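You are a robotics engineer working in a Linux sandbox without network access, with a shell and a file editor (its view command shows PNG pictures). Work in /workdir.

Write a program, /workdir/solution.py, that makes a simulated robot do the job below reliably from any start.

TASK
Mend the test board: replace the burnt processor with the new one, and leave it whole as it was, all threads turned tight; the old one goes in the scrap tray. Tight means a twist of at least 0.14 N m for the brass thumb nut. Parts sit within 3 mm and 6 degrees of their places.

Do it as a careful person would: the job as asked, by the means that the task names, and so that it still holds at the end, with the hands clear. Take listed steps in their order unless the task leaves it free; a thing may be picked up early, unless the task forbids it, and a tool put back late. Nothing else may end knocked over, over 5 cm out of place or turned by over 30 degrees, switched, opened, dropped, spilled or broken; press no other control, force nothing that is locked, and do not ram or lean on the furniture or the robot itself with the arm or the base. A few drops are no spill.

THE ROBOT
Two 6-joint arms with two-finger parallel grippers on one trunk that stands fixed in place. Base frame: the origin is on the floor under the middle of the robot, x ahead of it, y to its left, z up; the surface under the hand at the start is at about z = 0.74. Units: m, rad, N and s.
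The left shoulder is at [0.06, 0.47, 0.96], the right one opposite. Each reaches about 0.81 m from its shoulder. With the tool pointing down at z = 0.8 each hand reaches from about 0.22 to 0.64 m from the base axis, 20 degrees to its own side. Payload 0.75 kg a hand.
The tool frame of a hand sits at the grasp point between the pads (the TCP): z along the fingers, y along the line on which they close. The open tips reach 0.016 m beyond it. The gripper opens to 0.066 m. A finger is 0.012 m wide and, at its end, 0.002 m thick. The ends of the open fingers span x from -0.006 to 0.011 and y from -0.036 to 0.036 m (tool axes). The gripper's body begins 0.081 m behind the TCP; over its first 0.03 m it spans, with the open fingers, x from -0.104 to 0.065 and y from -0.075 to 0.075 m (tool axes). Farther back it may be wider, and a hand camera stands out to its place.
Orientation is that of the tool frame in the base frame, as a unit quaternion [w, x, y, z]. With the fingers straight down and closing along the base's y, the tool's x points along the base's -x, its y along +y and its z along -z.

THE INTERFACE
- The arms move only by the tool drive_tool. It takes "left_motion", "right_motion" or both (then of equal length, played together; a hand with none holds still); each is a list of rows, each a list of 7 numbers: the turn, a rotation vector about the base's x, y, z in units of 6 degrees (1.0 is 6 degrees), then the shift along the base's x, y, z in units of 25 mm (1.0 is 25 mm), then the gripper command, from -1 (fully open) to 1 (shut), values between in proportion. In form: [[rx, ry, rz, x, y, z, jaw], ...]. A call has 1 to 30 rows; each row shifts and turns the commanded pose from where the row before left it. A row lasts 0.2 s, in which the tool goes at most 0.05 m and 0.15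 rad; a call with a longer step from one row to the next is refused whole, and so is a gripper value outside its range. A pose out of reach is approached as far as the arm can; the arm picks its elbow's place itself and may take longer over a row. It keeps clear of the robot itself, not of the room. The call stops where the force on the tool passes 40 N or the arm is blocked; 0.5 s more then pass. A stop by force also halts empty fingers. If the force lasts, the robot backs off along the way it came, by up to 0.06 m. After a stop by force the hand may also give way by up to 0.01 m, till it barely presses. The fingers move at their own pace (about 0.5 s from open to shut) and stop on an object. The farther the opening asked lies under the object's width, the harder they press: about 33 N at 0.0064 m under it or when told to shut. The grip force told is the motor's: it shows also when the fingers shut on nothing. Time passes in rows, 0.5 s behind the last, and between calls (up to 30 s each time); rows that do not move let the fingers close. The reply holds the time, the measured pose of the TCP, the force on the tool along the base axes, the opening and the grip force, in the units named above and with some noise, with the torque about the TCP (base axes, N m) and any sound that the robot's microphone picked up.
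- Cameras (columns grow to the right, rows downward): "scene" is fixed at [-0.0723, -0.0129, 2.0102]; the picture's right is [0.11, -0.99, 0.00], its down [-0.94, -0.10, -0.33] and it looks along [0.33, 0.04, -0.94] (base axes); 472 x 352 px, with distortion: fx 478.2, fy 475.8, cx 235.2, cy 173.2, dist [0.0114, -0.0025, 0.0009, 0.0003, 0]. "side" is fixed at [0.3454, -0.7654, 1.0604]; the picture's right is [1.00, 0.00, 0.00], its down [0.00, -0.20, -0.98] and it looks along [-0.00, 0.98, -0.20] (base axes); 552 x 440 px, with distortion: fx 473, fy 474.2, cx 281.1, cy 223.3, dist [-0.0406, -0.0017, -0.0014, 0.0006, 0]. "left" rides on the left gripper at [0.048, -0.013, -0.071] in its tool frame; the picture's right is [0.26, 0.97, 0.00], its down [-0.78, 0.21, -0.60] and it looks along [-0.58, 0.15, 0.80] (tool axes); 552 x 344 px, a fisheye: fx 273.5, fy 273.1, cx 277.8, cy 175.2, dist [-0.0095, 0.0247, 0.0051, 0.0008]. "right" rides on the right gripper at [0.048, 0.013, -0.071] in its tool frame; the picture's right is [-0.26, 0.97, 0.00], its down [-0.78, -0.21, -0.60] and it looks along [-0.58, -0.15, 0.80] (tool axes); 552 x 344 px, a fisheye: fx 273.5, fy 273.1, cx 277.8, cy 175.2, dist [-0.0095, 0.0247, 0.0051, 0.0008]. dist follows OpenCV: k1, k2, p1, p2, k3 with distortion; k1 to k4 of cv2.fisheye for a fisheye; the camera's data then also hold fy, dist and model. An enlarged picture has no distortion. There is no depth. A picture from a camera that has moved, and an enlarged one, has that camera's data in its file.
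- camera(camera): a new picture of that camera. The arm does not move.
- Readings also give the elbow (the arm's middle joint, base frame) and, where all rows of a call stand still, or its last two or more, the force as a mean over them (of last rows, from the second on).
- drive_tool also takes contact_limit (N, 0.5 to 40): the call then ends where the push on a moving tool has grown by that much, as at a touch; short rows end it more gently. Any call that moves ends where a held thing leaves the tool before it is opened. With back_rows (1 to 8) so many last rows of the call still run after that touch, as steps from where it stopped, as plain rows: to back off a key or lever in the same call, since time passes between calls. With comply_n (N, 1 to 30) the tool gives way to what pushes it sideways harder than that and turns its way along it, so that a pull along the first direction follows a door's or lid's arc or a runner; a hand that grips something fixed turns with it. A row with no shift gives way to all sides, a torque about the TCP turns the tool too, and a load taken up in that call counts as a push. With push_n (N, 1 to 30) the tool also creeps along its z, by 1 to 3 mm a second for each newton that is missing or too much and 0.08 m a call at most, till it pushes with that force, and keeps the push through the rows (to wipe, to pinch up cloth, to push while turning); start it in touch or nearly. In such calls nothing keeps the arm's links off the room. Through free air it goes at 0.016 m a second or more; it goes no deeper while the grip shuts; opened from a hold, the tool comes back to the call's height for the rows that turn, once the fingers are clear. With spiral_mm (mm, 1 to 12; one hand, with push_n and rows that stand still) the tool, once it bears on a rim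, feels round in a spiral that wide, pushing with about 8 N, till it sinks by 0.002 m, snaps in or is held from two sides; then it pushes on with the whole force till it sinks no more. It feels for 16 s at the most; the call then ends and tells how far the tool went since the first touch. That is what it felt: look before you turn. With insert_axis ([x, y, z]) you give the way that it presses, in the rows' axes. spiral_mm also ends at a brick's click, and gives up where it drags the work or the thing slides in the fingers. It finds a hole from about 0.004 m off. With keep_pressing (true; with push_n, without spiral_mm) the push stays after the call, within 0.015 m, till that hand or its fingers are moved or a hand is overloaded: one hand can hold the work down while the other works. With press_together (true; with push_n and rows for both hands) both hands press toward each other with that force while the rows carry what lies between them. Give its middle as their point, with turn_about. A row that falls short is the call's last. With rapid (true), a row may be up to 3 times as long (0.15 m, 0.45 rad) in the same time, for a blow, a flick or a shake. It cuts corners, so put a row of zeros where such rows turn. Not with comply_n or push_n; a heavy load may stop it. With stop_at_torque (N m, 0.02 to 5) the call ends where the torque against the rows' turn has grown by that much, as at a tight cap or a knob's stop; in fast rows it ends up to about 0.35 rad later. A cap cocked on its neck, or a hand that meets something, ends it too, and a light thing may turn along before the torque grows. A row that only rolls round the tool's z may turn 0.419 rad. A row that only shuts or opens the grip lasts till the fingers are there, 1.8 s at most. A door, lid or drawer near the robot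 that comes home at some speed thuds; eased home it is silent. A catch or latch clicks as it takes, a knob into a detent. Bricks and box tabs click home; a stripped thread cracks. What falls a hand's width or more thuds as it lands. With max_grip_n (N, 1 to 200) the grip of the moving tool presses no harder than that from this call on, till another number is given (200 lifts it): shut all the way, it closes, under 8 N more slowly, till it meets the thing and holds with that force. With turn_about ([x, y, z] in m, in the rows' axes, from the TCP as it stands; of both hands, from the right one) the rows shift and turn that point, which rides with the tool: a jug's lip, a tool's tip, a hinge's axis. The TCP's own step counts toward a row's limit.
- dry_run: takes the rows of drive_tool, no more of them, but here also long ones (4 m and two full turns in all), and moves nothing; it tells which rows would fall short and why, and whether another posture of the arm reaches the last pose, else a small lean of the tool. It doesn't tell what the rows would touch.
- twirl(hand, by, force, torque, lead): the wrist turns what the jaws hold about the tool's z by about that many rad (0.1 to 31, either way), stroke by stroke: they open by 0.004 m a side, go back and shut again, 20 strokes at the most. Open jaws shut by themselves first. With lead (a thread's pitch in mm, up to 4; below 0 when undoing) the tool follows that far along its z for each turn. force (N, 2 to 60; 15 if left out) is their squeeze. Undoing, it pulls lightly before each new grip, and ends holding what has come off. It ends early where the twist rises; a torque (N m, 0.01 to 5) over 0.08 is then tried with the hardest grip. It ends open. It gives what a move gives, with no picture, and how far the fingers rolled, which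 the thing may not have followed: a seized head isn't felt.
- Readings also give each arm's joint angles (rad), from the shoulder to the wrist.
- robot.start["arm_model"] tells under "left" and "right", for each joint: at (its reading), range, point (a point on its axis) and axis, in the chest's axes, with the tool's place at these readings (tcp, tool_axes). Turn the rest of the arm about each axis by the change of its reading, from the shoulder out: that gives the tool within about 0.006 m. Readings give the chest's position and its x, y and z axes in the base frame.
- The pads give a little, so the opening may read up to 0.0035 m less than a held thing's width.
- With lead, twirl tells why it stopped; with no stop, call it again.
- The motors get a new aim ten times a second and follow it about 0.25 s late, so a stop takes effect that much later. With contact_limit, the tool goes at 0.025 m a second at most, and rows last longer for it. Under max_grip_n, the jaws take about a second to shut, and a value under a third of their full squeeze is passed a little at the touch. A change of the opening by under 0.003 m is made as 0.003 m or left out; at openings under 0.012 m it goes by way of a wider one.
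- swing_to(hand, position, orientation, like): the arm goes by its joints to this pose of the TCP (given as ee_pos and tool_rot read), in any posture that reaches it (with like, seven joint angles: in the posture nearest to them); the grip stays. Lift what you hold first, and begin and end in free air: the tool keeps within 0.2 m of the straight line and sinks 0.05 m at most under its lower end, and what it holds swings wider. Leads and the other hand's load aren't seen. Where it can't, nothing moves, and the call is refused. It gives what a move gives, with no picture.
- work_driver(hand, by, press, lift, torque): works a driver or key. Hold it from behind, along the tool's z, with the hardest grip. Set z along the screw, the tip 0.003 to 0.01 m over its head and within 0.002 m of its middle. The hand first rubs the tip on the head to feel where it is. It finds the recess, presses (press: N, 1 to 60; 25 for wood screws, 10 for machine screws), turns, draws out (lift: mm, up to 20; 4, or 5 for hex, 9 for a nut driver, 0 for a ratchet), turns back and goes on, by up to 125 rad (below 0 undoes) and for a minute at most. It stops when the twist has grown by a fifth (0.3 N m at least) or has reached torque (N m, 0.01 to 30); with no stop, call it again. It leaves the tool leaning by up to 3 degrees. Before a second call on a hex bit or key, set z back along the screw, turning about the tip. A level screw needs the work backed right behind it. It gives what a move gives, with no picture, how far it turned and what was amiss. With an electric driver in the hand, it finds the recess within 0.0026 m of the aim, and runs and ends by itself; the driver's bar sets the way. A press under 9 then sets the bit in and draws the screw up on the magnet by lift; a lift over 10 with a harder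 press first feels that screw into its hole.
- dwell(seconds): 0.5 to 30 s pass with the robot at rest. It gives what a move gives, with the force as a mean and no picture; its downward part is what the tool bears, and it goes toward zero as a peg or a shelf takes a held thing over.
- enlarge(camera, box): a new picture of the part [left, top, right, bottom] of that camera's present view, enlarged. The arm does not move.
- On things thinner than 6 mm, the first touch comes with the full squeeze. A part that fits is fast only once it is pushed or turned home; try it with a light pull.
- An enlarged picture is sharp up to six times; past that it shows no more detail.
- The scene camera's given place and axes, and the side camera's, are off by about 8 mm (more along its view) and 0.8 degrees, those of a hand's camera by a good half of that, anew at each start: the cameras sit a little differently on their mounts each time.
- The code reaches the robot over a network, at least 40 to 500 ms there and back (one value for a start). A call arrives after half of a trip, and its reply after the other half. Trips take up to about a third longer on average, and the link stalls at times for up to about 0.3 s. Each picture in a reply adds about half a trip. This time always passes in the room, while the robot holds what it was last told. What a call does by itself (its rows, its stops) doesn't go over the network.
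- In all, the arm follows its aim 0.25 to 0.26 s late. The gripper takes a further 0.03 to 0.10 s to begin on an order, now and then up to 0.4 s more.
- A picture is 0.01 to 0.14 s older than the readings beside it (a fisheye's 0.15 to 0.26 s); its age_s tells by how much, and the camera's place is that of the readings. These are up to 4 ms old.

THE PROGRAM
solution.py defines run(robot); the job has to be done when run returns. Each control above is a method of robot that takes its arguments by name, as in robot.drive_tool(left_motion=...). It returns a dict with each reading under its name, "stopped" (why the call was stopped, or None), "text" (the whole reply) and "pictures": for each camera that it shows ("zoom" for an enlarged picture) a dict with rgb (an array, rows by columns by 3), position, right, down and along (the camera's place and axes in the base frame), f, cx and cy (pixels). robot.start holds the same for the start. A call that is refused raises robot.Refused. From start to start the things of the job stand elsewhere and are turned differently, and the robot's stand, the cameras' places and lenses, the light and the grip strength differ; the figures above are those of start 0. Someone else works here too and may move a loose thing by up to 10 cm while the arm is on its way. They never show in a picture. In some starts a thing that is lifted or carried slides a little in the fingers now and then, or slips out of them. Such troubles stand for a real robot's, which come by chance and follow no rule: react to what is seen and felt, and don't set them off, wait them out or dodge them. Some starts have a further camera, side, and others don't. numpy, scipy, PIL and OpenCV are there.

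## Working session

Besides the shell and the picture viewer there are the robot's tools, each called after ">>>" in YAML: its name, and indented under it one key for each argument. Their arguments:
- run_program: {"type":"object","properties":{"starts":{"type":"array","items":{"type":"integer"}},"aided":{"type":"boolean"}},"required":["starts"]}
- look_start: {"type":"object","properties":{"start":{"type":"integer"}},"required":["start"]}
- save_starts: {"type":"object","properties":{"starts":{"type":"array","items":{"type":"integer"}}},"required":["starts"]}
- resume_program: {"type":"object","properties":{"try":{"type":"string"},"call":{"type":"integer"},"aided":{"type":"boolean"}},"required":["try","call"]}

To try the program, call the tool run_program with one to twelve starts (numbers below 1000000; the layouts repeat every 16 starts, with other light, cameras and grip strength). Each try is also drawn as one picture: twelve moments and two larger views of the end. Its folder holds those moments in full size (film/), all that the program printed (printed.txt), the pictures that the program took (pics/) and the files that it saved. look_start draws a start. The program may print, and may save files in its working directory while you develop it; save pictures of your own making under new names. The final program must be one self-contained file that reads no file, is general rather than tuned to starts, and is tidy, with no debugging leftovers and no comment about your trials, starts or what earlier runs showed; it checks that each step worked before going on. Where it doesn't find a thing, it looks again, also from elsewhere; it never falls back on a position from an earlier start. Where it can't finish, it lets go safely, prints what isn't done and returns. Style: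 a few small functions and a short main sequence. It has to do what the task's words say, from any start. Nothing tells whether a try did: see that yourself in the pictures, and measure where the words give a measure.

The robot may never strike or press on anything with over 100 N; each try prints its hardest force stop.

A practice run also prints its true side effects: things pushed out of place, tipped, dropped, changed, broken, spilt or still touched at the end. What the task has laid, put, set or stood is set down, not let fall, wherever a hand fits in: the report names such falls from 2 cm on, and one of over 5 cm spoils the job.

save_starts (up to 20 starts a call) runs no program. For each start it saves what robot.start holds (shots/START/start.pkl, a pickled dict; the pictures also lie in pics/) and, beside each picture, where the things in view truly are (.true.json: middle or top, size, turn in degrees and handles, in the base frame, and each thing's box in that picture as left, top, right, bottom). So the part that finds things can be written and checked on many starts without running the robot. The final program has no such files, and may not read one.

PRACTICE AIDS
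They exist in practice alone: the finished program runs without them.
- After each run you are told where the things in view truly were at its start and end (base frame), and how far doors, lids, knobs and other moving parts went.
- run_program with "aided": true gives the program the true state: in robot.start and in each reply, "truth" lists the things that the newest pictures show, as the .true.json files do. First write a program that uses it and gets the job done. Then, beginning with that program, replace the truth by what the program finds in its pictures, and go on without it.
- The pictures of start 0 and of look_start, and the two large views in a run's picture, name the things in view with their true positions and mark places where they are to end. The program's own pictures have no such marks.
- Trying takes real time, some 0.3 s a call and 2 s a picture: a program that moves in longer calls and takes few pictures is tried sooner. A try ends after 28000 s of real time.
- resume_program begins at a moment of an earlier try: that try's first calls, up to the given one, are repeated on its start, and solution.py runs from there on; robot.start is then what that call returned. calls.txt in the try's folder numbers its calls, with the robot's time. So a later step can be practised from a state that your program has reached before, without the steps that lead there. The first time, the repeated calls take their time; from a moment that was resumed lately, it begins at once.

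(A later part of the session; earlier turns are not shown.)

View /tmp/c445.png

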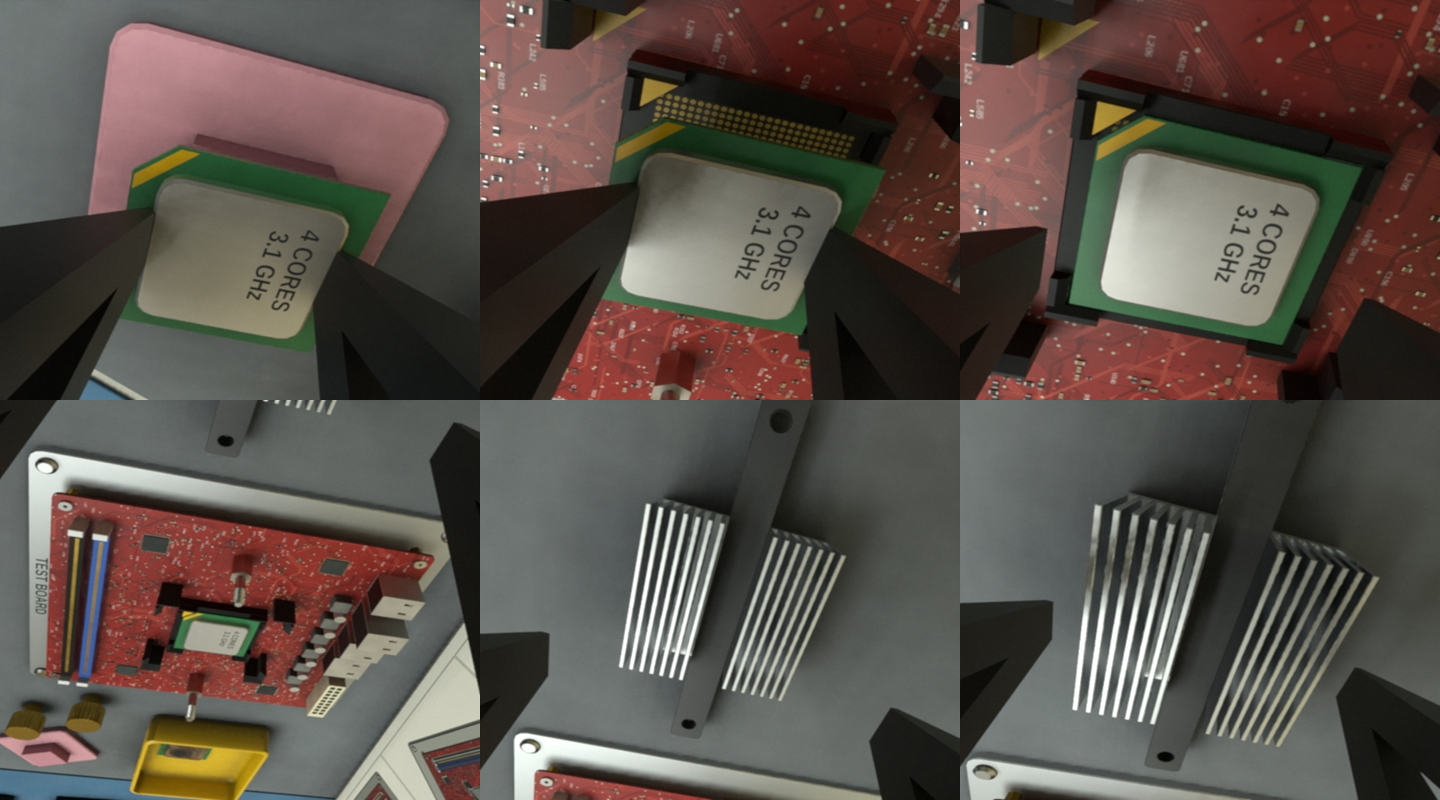

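>>> run_program:
  starts: [456,457,458,459,460,461,462,463,464,465,466,467]
  aided: false

```text
start 456: the program ran to its end; ended at 1322 s after 1148 calls; force stops 0; side effects: none; picture: runs/091_start456/film.png
truly, at the start (base frame, m): new processor middle [0.294, 0.01, 0.755], turned -100.0 degrees; finned aluminium block middle [0.412, 0.162, 0.78], turned -90.0 degrees; black clamp bar middle [0.412, 0.162, 0.773], turned -90.0 degrees; brass thumb nut middle [0.412, 0.222, 0.788], turned -90.0 degrees; brass thumb nut middle [0.412, 0.102, 0.788], turned -90.0 degrees; rig scrap top [0.437, -0.038, 0.744], turned -90.0 degrees; pink chip rest middle [0.294, 0.01, 0.746], turned -100.0 degrees; scrap tray middle [0.437, -0.038, 0.751], turned -90.0 degrees; pink chip rest middle [0.262, 0.367, 0.746], turned -90.0 degrees; disk caddy middle [0.387, -0.213, 0.745], turned -87.0 degrees; swab tube middle [0.315, 0.557, 0.781], turned -90.0 degrees; black blower middle [0.267, -0.215, 0.745], turned -98.0 degrees; test board leaflet middle [0.69, 0.202, 0.873], turned -75.0 degrees; green swab lid middle [0.315, 0.613, 0.748], turned -90.0 degrees; copper heat pipe middle [0.497, -0.308, 0.753], turned -90.0 degrees; yellow dusting brush middle [0.315, 0.67, 0.785], turned -90.0 degrees
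truly, at the end (base frame, m): new processor middle [0.412, 0.162, 0.761], turned -90.0 degrees; finned aluminium block middle [0.412, 0.162, 0.78], turned -90.0 degrees; black clamp bar middle [0.412, 0.161, 0.773], turned -90.0 degrees; brass thumb nut middle [0.412, 0.222, 0.789], turned -78.0 degrees; brass thumb nut middle [0.412, 0.102, 0.788], turned -117.0 degrees; burnt processor middle [0.431, -0.027, 0.746], turned -92.0 degrees; rig scrap top [0.437, -0.038, 0.744], turned -90.0 degrees; swab tube middle [0.315, 0.557, 0.781], turned -90.0 degrees; yellow dusting brush middle [0.315, 0.67, 0.785], turned -90.0 degrees; green swab lid middle [0.315, 0.613, 0.748], turned -90.0 degrees; pink chip rest middle [0.262, 0.367, 0.746], turned -90.0 degrees; blue main board middle [0.327, -0.36, 0.748], turned -88.0 degrees; orange spray cap middle [0.315, 0.725, 0.752], turned -90.0 degrees; blue spray bottle middle [0.315, 0.785, 0.793], turned -90.0 degrees; pink cooler rest middle [0.497, -0.31, 0.748], turned -90.0 degrees; white cleaning caddy middle [0.5, 0.69, 0.754], turned -90.0 degrees
Trouble: stopped in row 11 (left hand): the held thing left the tool; the commanded pose is now the measured one
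Trouble: stopped in row 3 (left hand): the held thing left the tool; the commanded pose is now the measured one

start 457: the program ran to its end; ended at 1278 s after 1071 calls; force stops 0; side effects: none; picture: runs/091_start457/film.png
truly, at the start (base frame, m): new processor middle [0.297, -0.04, 0.755], turned -92.0 degrees; finned aluminium block middle [0.412, 0.112, 0.78], turned -90.0 degrees; black clamp bar middle [0.412, 0.112, 0.773], turned -90.0 degrees; brass thumb nut middle [0.412, 0.172, 0.788], turned -90.0 degrees; brass thumb nut middle [0.412, 0.052, 0.788], turned -90.0 degrees; rig scrap top [0.424, -0.088, 0.744], turned -56.0 degrees; pink chip rest middle [0.297, -0.04, 0.746], turned -92.0 degrees; scrap tray middle [0.424, -0.088, 0.751], turned -56.0 degrees; disk caddy middle [0.387, -0.263, 0.745], turned -87.0 degrees; black blower middle [0.267, -0.265, 0.745], turned -98.0 degrees; pink chip rest middle [0.262, 0.317, 0.746], turned -90.0 degrees; copper heat pipe middle [0.497, -0.358, 0.753], turned -90.0 degrees; pink cooler rest middle [0.497, -0.36, 0.748], turned -90.0 degrees; blue main board middle [0.327, -0.41, 0.748], turned -88.0 degrees; swab tube middle [0.315, 0.507, 0.781], turned -90.0 degrees; test board leaflet middle [0.679, 0.022, 0.873], turned -96.0 degrees
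truly, at the end (base frame, m): new processor middle [0.412, 0.112, 0.761], turned -90.0 degrees; finned aluminium block middle [0.412, 0.112, 0.78], turned -90.0 degrees; black clamp bar middle [0.413, 0.112, 0.774], turned -90.0 degrees; brass thumb nut middle [0.412, 0.172, 0.789], turned 35.0 degrees; brass thumb nut middle [0.412, 0.052, 0.788], turned 176.0 degrees; burnt processor middle [0.418, -0.079, 0.746], turned -57.0 degrees; rig scrap top [0.424, -0.088, 0.744], turned -56.0 degrees; swab tube middle [0.315, 0.507, 0.781], turned -90.0 degrees; yellow dusting brush middle [0.315, 0.62, 0.785], turned -90.0 degrees; green swab lid middle [0.315, 0.563, 0.748], turned -90.0 degrees; blue main board middle [0.327, -0.41, 0.748], turned -88.0 degrees; orange spray cap middle [0.315, 0.675, 0.752], turned -90.0 degrees; blue spray bottle middle [0.315, 0.735, 0.793], turned -90.0 degrees; pink chip rest middle [0.262, 0.317, 0.746], turned -90.0 degrees; pink cooler rest middle [0.497, -0.36, 0.748], turned -90.0 degrees; black blower middle [0.267, -0.265, 0.745], turned -98.0 degrees

start 458: the program ran to its end; ended at 1486 s after 1158 calls; force stops 0; side effects: none; picture: runs/091_start458/film.png
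truly, at the start (base frame, m): new processor middle [0.315, -0.034, 0.755], turned -96.0 degrees; finned aluminium block middle [0.462, 0.062, 0.78], turned -90.0 degrees; black clamp bar middle [0.462, 0.062, 0.773], turned -90.0 degrees; brass thumb nut middle [0.462, 0.122, 0.788], turned -90.0 degrees; brass thumb nut middle [0.462, 0.002, 0.788], turned -90.0 degrees; rig scrap top [0.487, -0.138, 0.744], turned -90.0 degrees; pink chip rest middle [0.312, 0.267, 0.746], turned -90.0 degrees; pink chip rest middle [0.315, -0.034, 0.746], turned -96.0 degrees; scrap tray middle [0.487, -0.138, 0.751], turned -90.0 degrees; black blower middle [0.317, -0.315, 0.745], turned -98.0 degrees; disk caddy middle [0.437, -0.313, 0.745], turned -87.0 degrees; swab tube middle [0.365, 0.457, 0.781], turned -90.0 degrees; test board leaflet middle [0.72, 0.113, 0.873], turned -90.0 degrees; copper heat pipe middle [0.547, -0.408, 0.753], turned -90.0 degrees
truly, at the end (base frame, m): new processor middle [0.462, 0.062, 0.761], turned -90.0 degrees; finned aluminium block middle [0.462, 0.063, 0.78], turned -90.0 degrees; black clamp bar middle [0.463, 0.062, 0.774], turned -90.0 degrees; brass thumb nut middle [0.462, 0.122, 0.789], turned -13.0 degrees; brass thumb nut middle [0.462, 0.002, 0.788], turned 127.0 degrees; burnt processor middle [0.473, -0.146, 0.746], turned -91.0 degrees; rig scrap top [0.487, -0.138, 0.744], turned -90.0 degrees; swab tube middle [0.365, 0.457, 0.781], turned -90.0 degrees; yellow dusting brush middle [0.365, 0.57, 0.785], turned -90.0 degrees; green swab lid middle [0.365, 0.513, 0.748], turned -90.0 degrees; blue main board middle [0.377, -0.46, 0.748], turned -88.0 degrees; orange spray cap middle [0.365, 0.625, 0.752], turned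 -90.0 degrees; blue spray bottle middle [0.365, 0.685, 0.793], turned -90.0 degrees; black blower middle [0.317, -0.315, 0.745], turned -98.0 degrees; pink chip rest middle [0.312, 0.267, 0.746], turned -90.0 degrees; disk caddy middle [0.437, -0.313, 0.745], turned -87.0 degrees

start 459: the program ran to its end; ended at 1630 s after 1180 calls; force stops 0; side effects: none; picture: runs/091_start459/film.png
truly, at the start (base frame, m): new processor middle [0.302, 0.016, 0.755], turned -81.0 degrees; finned aluminium block middle [0.462, 0.062, 0.78], turned -90.0 degrees; black clamp bar middle [0.462, 0.062, 0.773], turned -90.0 degrees; brass thumb nut middle [0.462, 0.122, 0.788], turned -90.0 degrees; brass thumb nut middle [0.462, 0.002, 0.788], turned -90.0 degrees; rig scrap top [0.487, -0.138, 0.744], turned -90.0 degrees; pink chip rest middle [0.302, 0.016, 0.746], turned -81.0 degrees; scrap tray middle [0.487, -0.138, 0.751], turned -90.0 degrees; black blower middle [0.317, -0.315, 0.745], turned -98.0 degrees; pink chip rest middle [0.312, 0.267, 0.746], turned -90.0 degrees; disk caddy middle [0.437, -0.313, 0.745], turned -87.0 degrees; test board leaflet middle [0.693, -0.077, 0.873], turned -91.0 degrees; copper heat pipe middle [0.547, -0.408, 0.753], turned -90.0 degrees; swab tube middle [0.365, 0.457, 0.781], turned -90.0 degrees; blue main board middle [0.377, -0.46, 0.748], turned -88.0 degrees
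truly, at the end (base frame, m): new processor middle [0.462, 0.062, 0.761], turned -90.0 degrees; finned aluminium block middle [0.462, 0.062, 0.78], turned -90.0 degrees; black clamp bar middle [0.463, 0.062, 0.774], turned -90.0 degrees; brass thumb nut middle [0.462, 0.122, 0.789], turned -40.0 degrees; brass thumb nut middle [0.462, 0.002, 0.788], turned 125.0 degrees; burnt processor middle [0.478, -0.146, 0.746], turned -90.0 degrees; rig scrap top [0.487, -0.138, 0.744], turned -90.0 degrees; yellow dusting brush middle [0.365, 0.57, 0.785], turned -90.0 degrees; swab tube middle [0.365, 0.457, 0.781], turned -90.0 degrees; green swab lid middle [0.365, 0.513, 0.748], turned -90.0 degrees; orange spray cap middle [0.365, 0.625, 0.752], turned -90.0 degrees; blue main board middle [0.377, -0.46, 0.748], turned -88.0 degrees; blue spray bottle middle [0.365, 0.685, 0.793], turned -90.0 degrees; black blower middle [0.317, -0.315, 0.745], turned -98.0 degrees; disk caddy middle [0.437, -0.313, 0.745], turned -87.0 degrees; pink chip rest middle [0.312, 0.267, 0.746], turned -90.0 degrees

start 460: the program ran to its end; ended at 1281 s after 1206 calls; force stops 0; side effects: none; picture: runs/091_start460/film.png
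truly, at the start (base frame, m): new processor middle [0.323, -0.138, 0.755], turned -119.0 degrees; finned aluminium block middle [0.412, 0.112, 0.78], turned -90.0 degrees; black clamp bar middle [0.412, 0.112, 0.773], turned -90.0 degrees; brass thumb nut middle [0.412, 0.172, 0.788], turned -90.0 degrees; brass thumb nut middle [0.412, 0.052, 0.788], turned -90.0 degrees; rig scrap top [0.437, -0.088, 0.744], turned -90.0 degrees; pink chip rest middle [0.323, -0.138, 0.746], turned -119.0 degrees; scrap tray middle [0.437, -0.088, 0.751], turned -90.0 degrees; disk caddy middle [0.387, -0.263, 0.745], turned -87.0 degrees; black blower middle [0.267, -0.265, 0.745], turned -98.0 degrees; pink chip rest middle [0.262, 0.317, 0.746], turned -90.0 degrees; copper heat pipe middle [0.497, -0.358, 0.753], turned -90.0 degrees; blue main board middle [0.327, -0.41, 0.748], turned -88.0 degrees; pink cooler rest middle [0.497, -0.36, 0.748], turned -90.0 degrees; swab tube middle [0.315, 0.507, 0.781], turned -90.0 degrees
truly, at the end (base frame, m): new processor middle [0.412, 0.112, 0.761], turned -90.0 degrees; finned aluminium block middle [0.412, 0.112, 0.78], turned -90.0 degrees; black clamp bar middle [0.413, 0.112, 0.774], turned -90.0 degrees; brass thumb nut middle [0.412, 0.172, 0.789], turned -8.0 degrees; brass thumb nut middle [0.412, 0.052, 0.788], turned -169.0 degrees; burnt processor middle [0.431, -0.08, 0.746], turned -90.0 degrees; rig scrap top [0.437, -0.088, 0.744], turned -90.0 degrees; swab tube middle [0.315, 0.507, 0.781], turned -90.0 degrees; yellow dusting brush middle [0.315, 0.62, 0.785], turned -90.0 degrees; green swab lid middle [0.315, 0.563, 0.748], turned -90.0 degrees; blue main board middle [0.327, -0.41, 0.748], turned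 -88.0 degrees; orange spray cap middle [0.315, 0.675, 0.752], turned -90.0 degrees; blue spray bottle middle [0.315, 0.735, 0.793], turned -90.0 degrees; pink chip rest middle [0.262, 0.317, 0.746], turned -90.0 degrees; pink cooler rest middle [0.497, -0.36, 0.748], turned -90.0 degrees; black blower middle [0.267, -0.265, 0.745], turned -98.0 degrees

start 461: the program ran to its end; ended at 1257 s after 1112 calls; force stops 0; side effects: none; picture: runs/091_start461/film.png
truly, at the start (base frame, m): new processor middle [0.278, -0.009, 0.755], turned -59.0 degrees; finned aluminium block middle [0.362, 0.212, 0.78], turned -90.0 degrees; black clamp bar middle [0.362, 0.212, 0.773], turned -90.0 degrees; brass thumb nut middle [0.362, 0.272, 0.788], turned -90.0 degrees; brass thumb nut middle [0.362, 0.152, 0.788], turned -90.0 degrees; rig scrap top [0.387, 0.012, 0.744], turned -90.0 degrees; pink chip rest middle [0.278, -0.009, 0.746], turned -59.0 degrees; scrap tray middle [0.387, 0.012, 0.751], turned -90.0 degrees; disk caddy middle [0.337, -0.163, 0.745], turned -87.0 degrees; black blower middle [0.217, -0.165, 0.745], turned -98.0 degrees; swab tube middle [0.265, 0.607, 0.781], turned -90.0 degrees; test board leaflet middle [0.601, 0.12, 0.873], turned -84.0 degrees; pink chip rest middle [0.212, 0.417, 0.746], turned -90.0 degrees; copper heat pipe middle [0.447, -0.258, 0.753], turned -90.0 degrees; green swab lid middle [0.265, 0.663, 0.748], turned -90.0 degrees; yellow dusting brush middle [0.265, 0.72, 0.785], turned -90.0 degrees
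truly, at the end (base frame, m): new processor middle [0.362, 0.212, 0.761], turned -90.0 degrees; finned aluminium block middle [0.362, 0.212, 0.78], turned -91.0 degrees; black clamp bar middle [0.362, 0.211, 0.773], turned -91.0 degrees; brass thumb nut middle [0.362, 0.272, 0.788], turned -95.0 degrees; brass thumb nut middle [0.362, 0.152, 0.788], turned -108.0 degrees; burnt processor middle [0.377, 0.022, 0.746], turned -90.0 degrees; rig scrap top [0.387, 0.012, 0.744], turned -90.0 degrees; swab tube middle [0.265, 0.607, 0.781], turned -90.0 degrees; green swab lid middle [0.265, 0.663, 0.748], turned -90.0 degrees; pink chip rest middle [0.212, 0.417, 0.746], turned -90.0 degrees; yellow dusting brush middle [0.265, 0.72, 0.785], turned -90.0 degrees; blue main board middle [0.277, -0.31, 0.748], turned -88.0 degrees; orange spray cap middle [0.265, 0.775, 0.752], turned -90.0 degrees; right lid hinge middle [0.547, -0.365, 0.766], turned -85.0 degrees; white cleaning caddy middle [0.45, 0.74, 0.754], turned -90.0 degrees; blue spray bottle middle [0.265, 0.835, 0.793], turned -90.0 degrees
Trouble: stopped in row 9 (left hand): the held thing left the tool; the commanded pose is now the measured one

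start 462: the program ran to its end; ended at 1436 s after 1290 calls; force stops 0; side effects: none; picture: runs/091_start462/film.png
truly, at the start (base frame, m): new processor middle [0.293, -0.105, 0.755], turned -56.0 degrees; finned aluminium block middle [0.412, 0.112, 0.78], turned -90.0 degrees; black clamp bar middle [0.412, 0.112, 0.773], turned -90.0 degrees; brass thumb nut middle [0.412, 0.172, 0.788], turned -90.0 degrees; brass thumb nut middle [0.412, 0.052, 0.788], turned -90.0 degrees; rig scrap top [0.437, -0.088, 0.744], turned -90.0 degrees; pink chip rest middle [0.293, -0.105, 0.746], turned -56.0 degrees; pink chip rest middle [0.262, 0.317, 0.746], turned -90.0 degrees; scrap tray middle [0.437, -0.088, 0.751], turned -90.0 degrees; black blower middle [0.267, -0.265, 0.745], turned -98.0 degrees; disk caddy middle [0.387, -0.263, 0.745], turned -87.0 degrees; swab tube middle [0.315, 0.507, 0.781], turned -90.0 degrees
truly, at the end (base frame, m): new processor middle [0.412, 0.112, 0.761], turned -90.0 degrees; finned aluminium block middle [0.412, 0.112, 0.78], turned -90.0 degrees; black clamp bar middle [0.413, 0.111, 0.774], turned -90.0 degrees; brass thumb nut middle [0.412, 0.172, 0.789], turned -9.0 degrees; brass thumb nut middle [0.412, 0.052, 0.788], turned -178.0 degrees; burnt processor middle [0.431, -0.081, 0.746], turned -90.0 degrees; rig scrap top [0.437, -0.088, 0.744], turned -90.0 degrees; swab tube middle [0.315, 0.507, 0.781], turned -90.0 degrees; yellow dusting brush middle [0.315, 0.62, 0.785], turned -90.0 degrees; green swab lid middle [0.315, 0.563, 0.748], turned -90.0 degrees; blue main board middle [0.327, -0.41, 0.748], turned -88.0 degrees; orange spray cap middle [0.315, 0.675, 0.752], turned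 -90.0 degrees; blue spray bottle middle [0.315, 0.735, 0.793], turned -90.0 degrees; pink chip rest middle [0.262, 0.317, 0.746], turned -90.0 degrees; pink cooler rest middle [0.497, -0.36, 0.748], turned -90.0 degrees; black blower middle [0.267, -0.265, 0.745], turned -98.0 degrees
Trouble: the burnt processor is not as it should be

start 463: the program ran to its end; ended at 1471 s after 1069 calls; force stops 0; side effects: none; picture: runs/091_start463/film.png
truly, at the start (base frame, m): new processor middle [0.283, -0.02, 0.755], turned -110.0 degrees; finned aluminium block middle [0.362, 0.212, 0.78], turned -90.0 degrees; black clamp bar middle [0.362, 0.212, 0.773], turned -90.0 degrees; brass thumb nut middle [0.362, 0.272, 0.788], turned -90.0 degrees; brass thumb nut middle [0.362, 0.152, 0.788], turned -90.0 degrees; rig scrap top [0.387, 0.012, 0.744], turned -90.0 degrees; scrap tray middle [0.387, 0.012, 0.751], turned -90.0 degrees; pink chip rest middle [0.283, -0.02, 0.746], turned -110.0 degrees; disk caddy middle [0.337, -0.163, 0.745], turned -87.0 degrees; black blower middle [0.217, -0.165, 0.745], turned -98.0 degrees; copper heat pipe middle [0.447, -0.258, 0.753], turned -90.0 degrees; pink cooler rest middle [0.447, -0.26, 0.748], turned -90.0 degrees; pink chip rest middle [0.212, 0.417, 0.746], turned -90.0 degrees; blue main board middle [0.277, -0.31, 0.748], turned -88.0 degrees; test board leaflet middle [0.665, 0.196, 0.873], turned -86.0 degrees; swab tube middle [0.265, 0.607, 0.781], turned -90.0 degrees
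truly, at the end (base frame, m): new processor middle [0.362, 0.212, 0.761], turned -90.0 degrees; finned aluminium block middle [0.362, 0.213, 0.78], turned -90.0 degrees; black clamp bar middle [0.361, 0.212, 0.773], turned -90.0 degrees; brass thumb nut middle [0.362, 0.272, 0.788], turned -131.0 degrees; brass thumb nut middle [0.362, 0.152, 0.789], turned -70.0 degrees; burnt processor middle [0.38, 0.021, 0.746], turned -90.0 degrees; rig scrap top [0.387, 0.012, 0.744], turned -90.0 degrees; swab tube middle [0.265, 0.607, 0.781], turned -90.0 degrees; pink chip rest middle [0.212, 0.417, 0.746], turned -90.0 degrees; green swab lid middle [0.265, 0.663, 0.748], turned -90.0 degrees; yellow dusting brush middle [0.265, 0.72, 0.785], turned -90.0 degrees; blue main board middle [0.277, -0.31, 0.748], turned -88.0 degrees; orange spray cap middle [0.265, 0.775, 0.752], turned -90.0 degrees; right lid hinge middle [0.547, -0.365, 0.766], turned -85.0 degrees; blue spray bottle middle [0.265, 0.835, 0.793], turned -90.0 degrees; white cleaning caddy middle [0.45, 0.74, 0.754], turned -90.0 degrees

start 464: the program ran to its end; ended at 1473 s after 1225 calls; force stops 1, the hardest at 40 N; side effects: none; picture: runs/091_start464/film.png
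truly, at the start (base frame, m): new processor middle [0.267, 0.008, 0.755], turned -86.0 degrees; finned aluminium block middle [0.412, 0.112, 0.78], turned -90.0 degrees; black clamp bar middle [0.412, 0.112, 0.773], turned -90.0 degrees; brass thumb nut middle [0.412, 0.172, 0.788], turned -90.0 degrees; brass thumb nut middle [0.412, 0.052, 0.788], turned -90.0 degrees; rig scrap top [0.437, -0.088, 0.744], turned -90.0 degrees; scrap tray middle [0.437, -0.088, 0.751], turned -90.0 degrees; pink chip rest middle [0.267, 0.008, 0.746], turned -86.0 degrees; disk caddy middle [0.387, -0.263, 0.745], turned -87.0 degrees; black blower middle [0.267, -0.265, 0.745], turned -98.0 degrees; pink chip rest middle [0.262, 0.317, 0.746], turned -90.0 degrees; copper heat pipe middle [0.497, -0.358, 0.753], turned -90.0 degrees; test board leaflet middle [0.689, 0.059, 0.873], turned -72.0 degrees; pink cooler rest middle [0.497, -0.36, 0.748], turned -90.0 degrees; swab tube middle [0.315, 0.507, 0.781], turned -90.0 degrees; blue main board middle [0.327, -0.41, 0.748], turned -88.0 degrees
truly, at the end (base frame, m): new processor middle [0.412, 0.112, 0.761], turned -90.0 degrees; finned aluminium block middle [0.412, 0.112, 0.78], turned -90.0 degrees; black clamp bar middle [0.412, 0.111, 0.773], turned -91.0 degrees; brass thumb nut middle [0.412, 0.172, 0.789], turned -47.0 degrees; brass thumb nut middle [0.412, 0.052, 0.788], turned -104.0 degrees; burnt processor middle [0.43, -0.1, 0.746], turned -92.0 degrees; rig scrap top [0.437, -0.088, 0.744], turned -90.0 degrees; swab tube middle [0.315, 0.507, 0.781], turned -90.0 degrees; yellow dusting brush middle [0.315, 0.62, 0.785], turned -90.0 degrees; green swab lid middle [0.315, 0.563, 0.748], turned -90.0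 degrees; blue main board middle [0.327, -0.41, 0.748], turned -88.0 degrees; orange spray cap middle [0.315, 0.675, 0.752], turned -90.0 degrees; blue spray bottle middle [0.315, 0.735, 0.793], turned -90.0 degrees; pink chip rest middle [0.262, 0.317, 0.746], turned -90.0 degrees; black blower middle [0.267, -0.265, 0.745], turned -98.0 degrees; pink cooler rest middle [0.497, -0.36, 0.748], turned -90.0 degrees
Trouble: stopped in row 1 (left hand): the force on the tool passed its limit at 40 N (the readings are from after the stop); the commanded pose is now the measured one

start 465: the program ran to its end; ended at 1243 s after 1113 calls; force stops 0; side effects: none; picture: runs/091_start465/film.png
truly, at the start (base frame, m): new processor middle [0.31, 0.062, 0.755], turned -91.0 degrees; finned aluminium block middle [0.412, 0.212, 0.78], turned -90.0 degrees; black clamp bar middle [0.412, 0.212, 0.773], turned -90.0 degrees; brass thumb nut middle [0.412, 0.272, 0.788], turned -90.0 degrees; brass thumb nut middle [0.412, 0.152, 0.788], turned -90.0 degrees; rig scrap top [0.424, 0.036, 0.744], turned 24.0 degrees; pink chip rest middle [0.31, 0.062, 0.746], turned -91.0 degrees; scrap tray middle [0.424, 0.036, 0.751], turned 24.0 degrees; black blower middle [0.267, -0.165, 0.745], turned -98.0 degrees; disk caddy middle [0.387, -0.163, 0.745], turned -87.0 degrees; pink chip rest middle [0.262, 0.417, 0.746], turned -90.0 degrees; swab tube middle [0.315, 0.607, 0.781], turned -90.0 degrees; copper heat pipe middle [0.497, -0.258, 0.753], turned -90.0 degrees; green swab lid middle [0.315, 0.663, 0.748], turned -90.0 degrees; blue main board middle [0.327, -0.31, 0.748], turned -88.0 degrees; yellow dusting brush middle [0.315, 0.72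, 0.785], turned -90.0 degrees
truly, at the end (base frame, m): new processor middle [0.412, 0.212, 0.761], turned -90.0 degrees; finned aluminium block middle [0.412, 0.213, 0.78], turned -90.0 degrees; black clamp bar middle [0.412, 0.213, 0.774], turned -90.0 degrees; brass thumb nut middle [0.412, 0.272, 0.789], turned -72.0 degrees; brass thumb nut middle [0.412, 0.152, 0.788], turned -106.0 degrees; burnt processor middle [0.418, 0.044, 0.746], turned -66.0 degrees; rig scrap top [0.424, 0.036, 0.744], turned 24.0 degrees; swab tube middle [0.315, 0.607, 0.781], turned -90.0 degrees; pink chip rest middle [0.262, 0.417, 0.746], turned -90.0 degrees; green swab lid middle [0.315, 0.663, 0.748], turned -90.0 degrees; yellow dusting brush middle [0.315, 0.72, 0.785], turned -90.0 degrees; blue main board middle [0.327, -0.31, 0.748], turned -88.0 degrees; orange spray cap middle [0.315, 0.775, 0.752], turned -90.0 degrees; blue spray bottle middle [0.315, 0.835, 0.793], turned -90.0 degrees; white cleaning caddy middle [0.5, 0.74, 0.754], turned -90.0 degrees; right lid hinge middle [0.597, -0.365, 0.766], turned -85.0 degrees

start 466: the program ran to its end; ended at 1233 s after 1121 calls; force stops 0; side effects: none; picture: runs/091_start466/film.png
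truly, at the start (base frame, m): new processor middle [0.342, 0.041, 0.755], turned -93.0 degrees; finned aluminium block middle [0.462, 0.212, 0.78], turned -90.0 degrees; black clamp bar middle [0.462, 0.212, 0.773], turned -90.0 degrees; brass thumb nut middle [0.462, 0.272, 0.788], turned -90.0 degrees; brass thumb nut middle [0.462, 0.152, 0.788], turned -90.0 degrees; rig scrap top [0.487, 0.012, 0.744], turned -90.0 degrees; pink chip rest middle [0.342, 0.041, 0.746], turned -93.0 degrees; scrap tray middle [0.487, 0.012, 0.751], turned -90.0 degrees; black blower middle [0.317, -0.165, 0.745], turned -98.0 degrees; disk caddy middle [0.437, -0.163, 0.745], turned -87.0 degrees; pink chip rest middle [0.312, 0.417, 0.746], turned -90.0 degrees; test board leaflet middle [0.69, 0.195, 0.873], turned -91.0 degrees; copper heat pipe middle [0.547, -0.258, 0.753], turned -90.0 degrees; swab tube middle [0.365, 0.607, 0.781], turned -90.0 degrees; blue main board middle [0.377, -0.31, 0.748], turned -88.0 degrees; pink cooler rest middle [0.547, -0.26, 0.748], turned -90.0 degrees
truly, at the end (base frame, m): new processor middle [0.462, 0.212, 0.761], turned -90.0 degrees; finned aluminium block middle [0.462, 0.212, 0.78], turned -90.0 degrees; black clamp bar middle [0.463, 0.212, 0.774], turned -90.0 degrees; brass thumb nut middle [0.462, 0.272, 0.789], turned -7.0 degrees; brass thumb nut middle [0.462, 0.152, 0.788], turned 146.0 degrees; burnt processor middle [0.481, 0.021, 0.746], turned -91.0 degrees; rig scrap top [0.487, 0.012, 0.744], turned -90.0 degrees; swab tube middle [0.365, 0.607, 0.781], turned -90.0 degrees; pink chip rest middle [0.312, 0.417, 0.746], turned -90.0 degrees; green swab lid middle [0.365, 0.663, 0.748], turned -90.0 degrees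; yellow dusting brush middle [0.365, 0.72, 0.785], turned -90.0 degrees; blue main board middle [0.377, -0.31, 0.748], turned -88.0 degrees; orange spray cap middle [0.365, 0.775, 0.752], turned -90.0 degrees; blue spray bottle middle [0.365, 0.835, 0.793], turned -90.0 degrees; black blower middle [0.317, -0.165, 0.745], turned -98.0 degrees

start 467: the program ran to its end; ended at 1486 s after 1201 calls; force stops 0; side effects: none; picture: runs/091_start467/film.png
truly, at the start (base frame, m): new processor middle [0.273, -0.03, 0.755], turned -61.0 degrees; finned aluminium block middle [0.412, 0.112, 0.78], turned -90.0 degrees; black clamp bar middle [0.412, 0.112, 0.773], turned -90.0 degrees; brass thumb nut middle [0.412, 0.172, 0.788], turned -90.0 degrees; brass thumb nut middle [0.412, 0.052, 0.788], turned -90.0 degrees; rig scrap top [0.437, -0.088, 0.744], turned -90.0 degrees; scrap tray middle [0.437, -0.088, 0.751], turned -90.0 degrees; pink chip rest middle [0.273, -0.03, 0.746], turned -61.0 degrees; pink chip rest middle [0.262, 0.317, 0.746], turned -90.0 degrees; disk caddy middle [0.387, -0.263, 0.745], turned -87.0 degrees; swab tube middle [0.315, 0.507, 0.781], turned -90.0 degrees; black blower middle [0.267, -0.265, 0.745], turned -98.0 degrees; test board leaflet middle [0.627, 0.028, 0.873], turned -91.0 degrees; copper heat pipe middle [0.497, -0.358, 0.753], turned -90.0 degrees; green swab lid middle [0.315, 0.563, 0.748], turned -90.0 degrees; yellow dusting brush middle [0.315, 0.62, 0.785], turned -90.0 degrees
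truly, at the end (base frame, m): new processor middle [0.412, 0.112, 0.761], turned -91.0 degrees; finned aluminium block middle [0.412, 0.112, 0.78], turned -90.0 degrees; black clamp bar middle [0.412, 0.111, 0.773], turned -90.0 degrees; brass thumb nut middle [0.412, 0.172, 0.789], turned -83.0 degrees; brass thumb nut middle [0.412, 0.052, 0.788], turned -118.0 degrees; burnt processor middle [0.429, -0.079, 0.746], turned -89.0 degrees; rig scrap top [0.436, -0.088, 0.744], turned -90.0 degrees; swab tube middle [0.315, 0.507, 0.781], turned -90.0 degrees; yellow dusting brush middle [0.315, 0.62, 0.785], turned -90.0 degrees; green swab lid middle [0.315, 0.563, 0.748], turned -90.0 degrees; blue main board middle [0.327, -0.41, 0.748], turned -88.0 degrees; orange spray cap middle [0.315, 0.675, 0.752], turned -90.0 degrees; blue spray bottle middle [0.315, 0.735, 0.793], turned -90.0 degrees; pink chip rest middle [0.262, 0.317, 0.746], turned -90.0 degrees; pink cooler rest middle [0.497, -0.36, 0.748], turned -90.0 degrees; black blower middle [0.267, -0.265, 0.745], turned -98.0 degrees
Trouble: the burnt processor is not as it should be
Trouble: the burnt processor is not as it should be
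```

```bash
cd /workdir && for s in $(seq 456 467); do echo "== $s"; cat runs/091_start$s/printed.txt | cut -c1-200; done; cmp solution.py bak/solution_090.py && echo same; grep -n -i -E "stop|force" runs/091_start464/calls.txt | head; head -c 600 runs/091_start464/calls.txt
```

```text
== 456
Trouble: stopped in row 11 (left hand): the held thing left the tool; the commanded pose is now the measured one
Trouble: stopped in row 3 (left hand): the held thing left the tool; the commanded pose is now the measured one
== 457
== 458
== 459
== 460
== 461
Trouble: stopped in row 9 (left hand): the held thing left the tool; the commanded pose is now the measured one
== 462
Trouble: the burnt processor is not as it should be
== 463
== 464
Trouble: stopped in row 1 (left hand): the force on the tool passed its limit at 40 N (the readings are from after the stop); the commanded pose is now the measured one
== 465
== 466
== 467
Trouble: the burnt processor is not as it should be
Trouble: the burnt processor is not as it should be
same
1 1.9 s swing_to
2 4.1 s swing_to
3 4.2 s camera
4 4.5 s enlarge
5 4.8 s enlarge
6 5.1 s enlarge
7 5.3 s enlarge
8 5.6 s enlarge
9 6.0 s enlarge
10 6.3 s enlarge
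11 6.6 s enlarge
12 6.9 s enlarge
13 10.0 s drive_tool
14 10.9 s swing_to
15 12.2 s drive_tool
16 12.6 s enlarge
17 13.8 s drive_tool
18 13.9 s enlarge
19 16.7 s drive_tool
20 17.6 s swing_to
21 18.7 s dwell
22 18.9 s camera
23 23.9 s drive_tool
24 24.9 s swing_to
25 26.0 s dwell
26 26.2 s camera
27 33.4 s drive_tool
28 34.3 s drive_tool
29 35.2 s swing_to
30 36.4 s dwell
31 36.5 s camera
32 37.1 s camera
33 40.9 s drive_tool
34 41.8 
```

View /workdir/runs/091_start464/film.png

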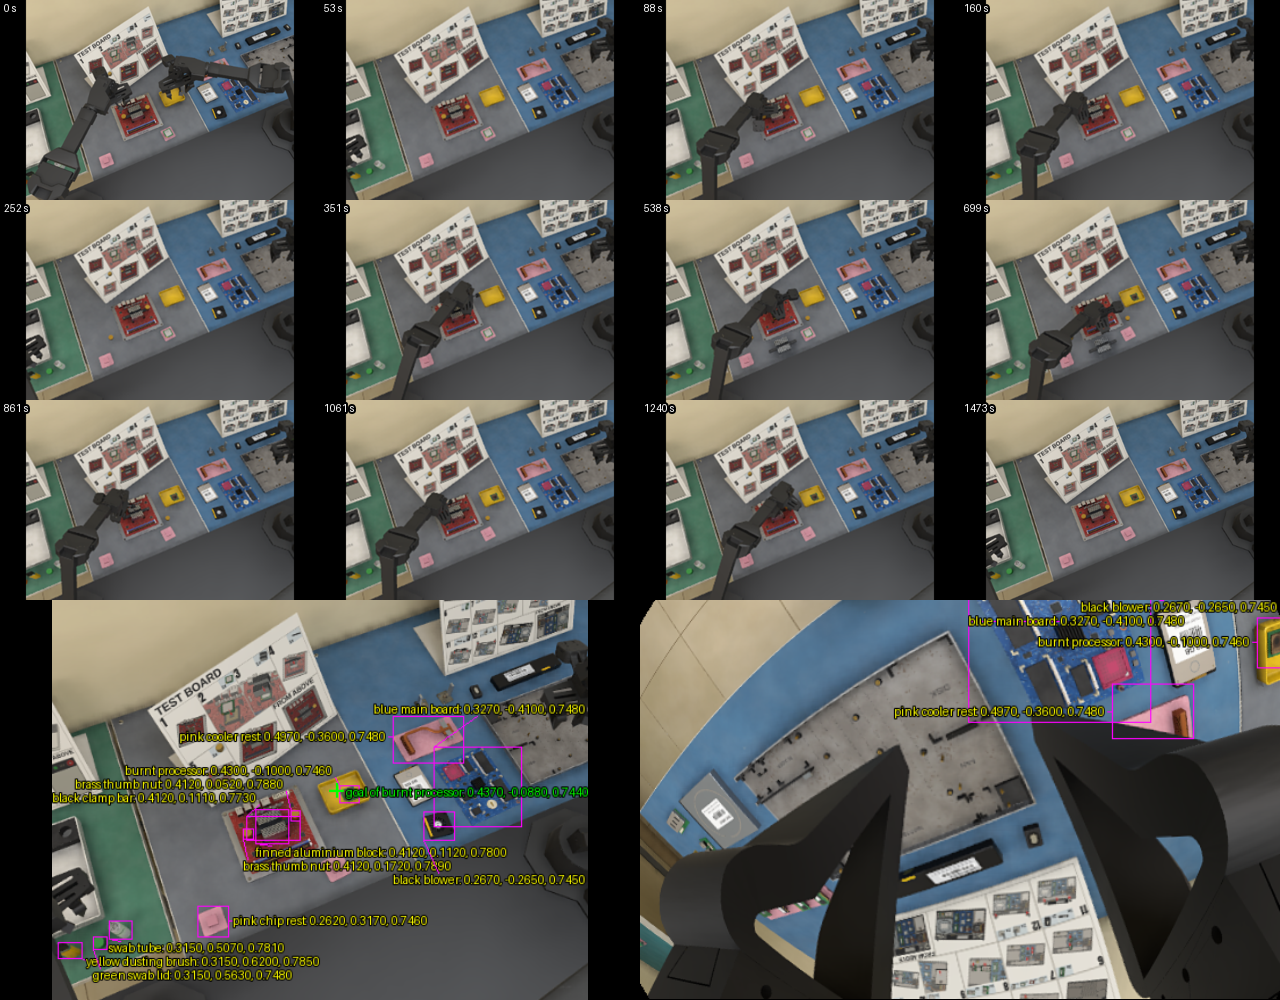

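View /workdir/runs/091_start456/film.png

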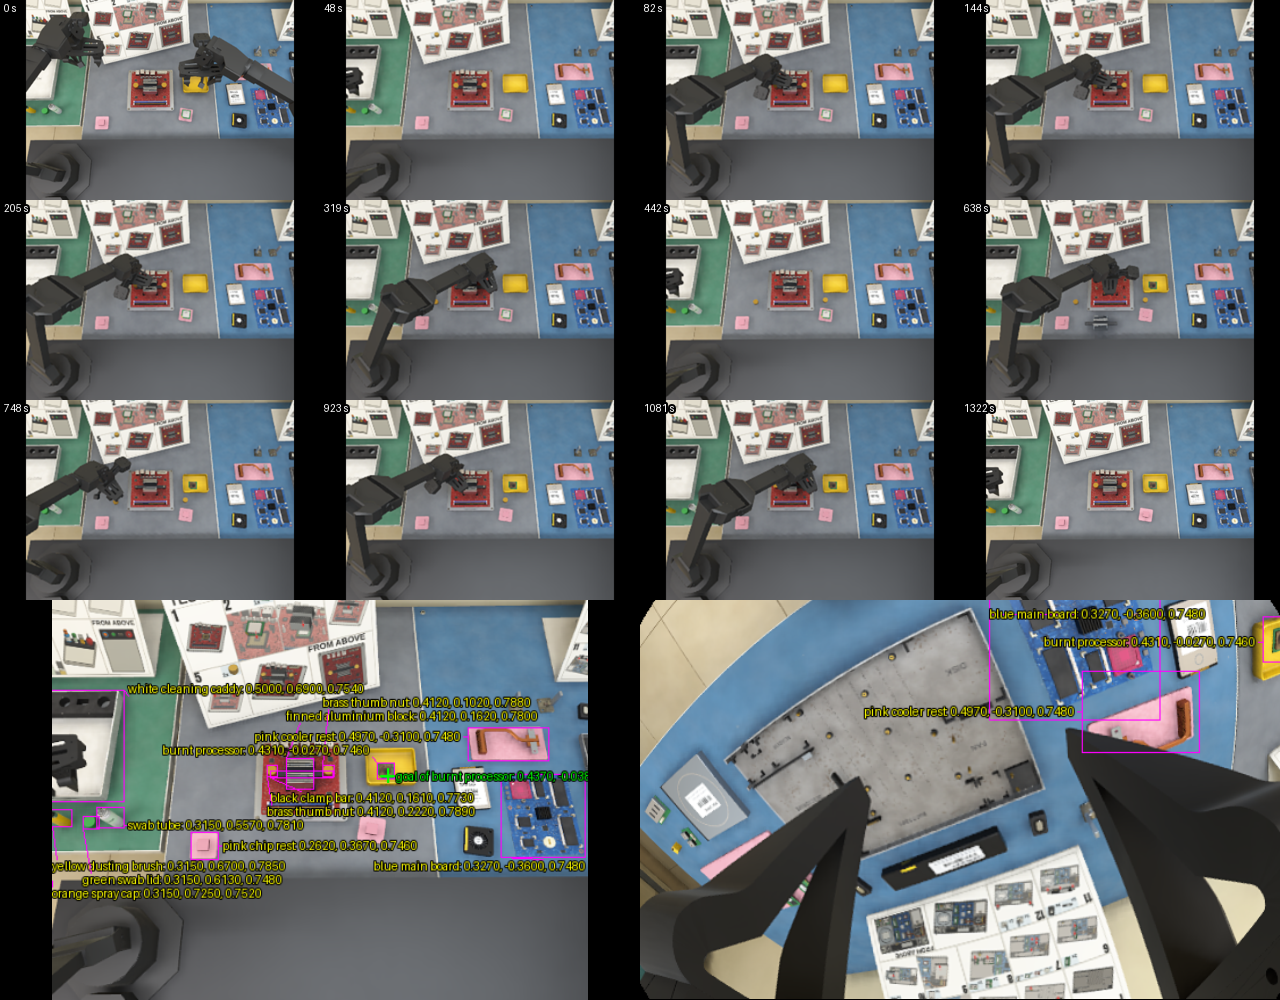

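```bash
cd /workdir && grep -H . runs/09[01]_start*/printed.txt | cut -c1-130; echo; grep -n -B22 -A8 "is not as it should be" solution.py | sed -n 1,90p; python3 -m py_compile solution.py && echo compiles; grep -n -E "open\(|pickle|truth|imread|imwrite|np\.load" solution.py
```

```text
runs/090_start444/printed.txt:Trouble: the burnt processor is not as it should be
runs/090_start448/printed.txt:Trouble: stopped in row 14 (left hand): the held thing left the tool; the commanded pose is now the 
runs/090_start452/printed.txt:Trouble: stopped in row 7 (left hand): the held thing left the tool; the commanded pose is now the m
runs/090_start453/printed.txt:Trouble: the clamp bar does not sit in its place
runs/090_start454/printed.txt:Trouble: stopped in row 12 (right hand): the held thing left the tool; the commanded pose is now the
runs/091_start456/printed.txt:Trouble: stopped in row 11 (left hand): the held thing left the tool; the commanded pose is now the 
runs/091_start456/printed.txt:Trouble: stopped in row 3 (left hand): the held thing left the tool; the commanded pose is now the m
runs/091_start461/printed.txt:Trouble: stopped in row 9 (left hand): the held thing left the tool; the commanded pose is now the m
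runs/091_start462/printed.txt:Trouble: the burnt processor is not as it should be
runs/091_start464/printed.txt:Trouble: stopped in row 1 (left hand): the force on the tool passed its limit at 40 N (the readings 
runs/091_start467/printed.txt:Trouble: the burnt processor is not as it should be
runs/091_start467/printed.txt:Trouble: the burnt processor is not as it should be

1191-        joints = self.exact(pose) if (np.concatenate(headroom) > 0.008).all() else None
1192-        return (joints is not None and joints[2] < 2.7 and joints[4] > 0.4 and abs(joints[5]) < STROKE
1193-                and self.clearance(pose, part.opening) > 0.012)
1194-
1195-    def can_topple(self, part, place):
1196-        """Whether the hand is at ease as it comes aslant to a part, rolls half a turn with it, and draws back."""
1197-        ends = [pose(place, np.pi) @ part.grip(np.pi - part.leans[0]) for pose in (part.tipped, part.toppled)]
1198-        return (all(self.at_ease(part, end @ frame((0, 0, -back))) for back in (0, 0.08) for end in ends)
1199-                and all(self.at_ease(part, raised(self.pose(joints), 0.02))
1200-                        for joints in np.linspace(*map(self.exact, ends), 7)[1:-1]))
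1201-
1202-    def examine(self, part, pose, shift=(2, 2, 2), turn=(1, 1, 3)):
1203-        """The part's pose, measured where it should be within so many mm and degrees."""
1204-        return self.best_fit(part, [pose], (*shift, *turn), pose)
1205-
1206-    def best_fit(self, part, guesses, spread, axes):
1207-        view, best = self.view_of(part, guesses[0], 6 * MM), (None, 0)
1208-        for guess in guesses:
1209-            if best[1] < 0.88:
1210-                fit = part.fit(view, guess, spread, axes, self.fingers(self.pose(), 0.06))
1211-                best = fit if fit[1] > best[1] + 0.03 else best
1212-        if best[1] < part.least_match:
1213:            raise Trouble(f"the {part.name} is not as it should be")
1214-        return best[0]
1215-
1216-    def glimpse(self, part):
1217-        """Where a picture shows a part at about its last place, or on top of something there."""
1218-        view = self.view_of(part, part.pose, 0.025)
1219-        for up in (0, 0.025, 0.05):
1220-            plane = raised(part.ground(), up, (view.pose - part.pose)[:3, 3])
1221-            seen = part.sight(view, grid(plane, part.radius + 0.03, 0.4 * MM))
compiles
```

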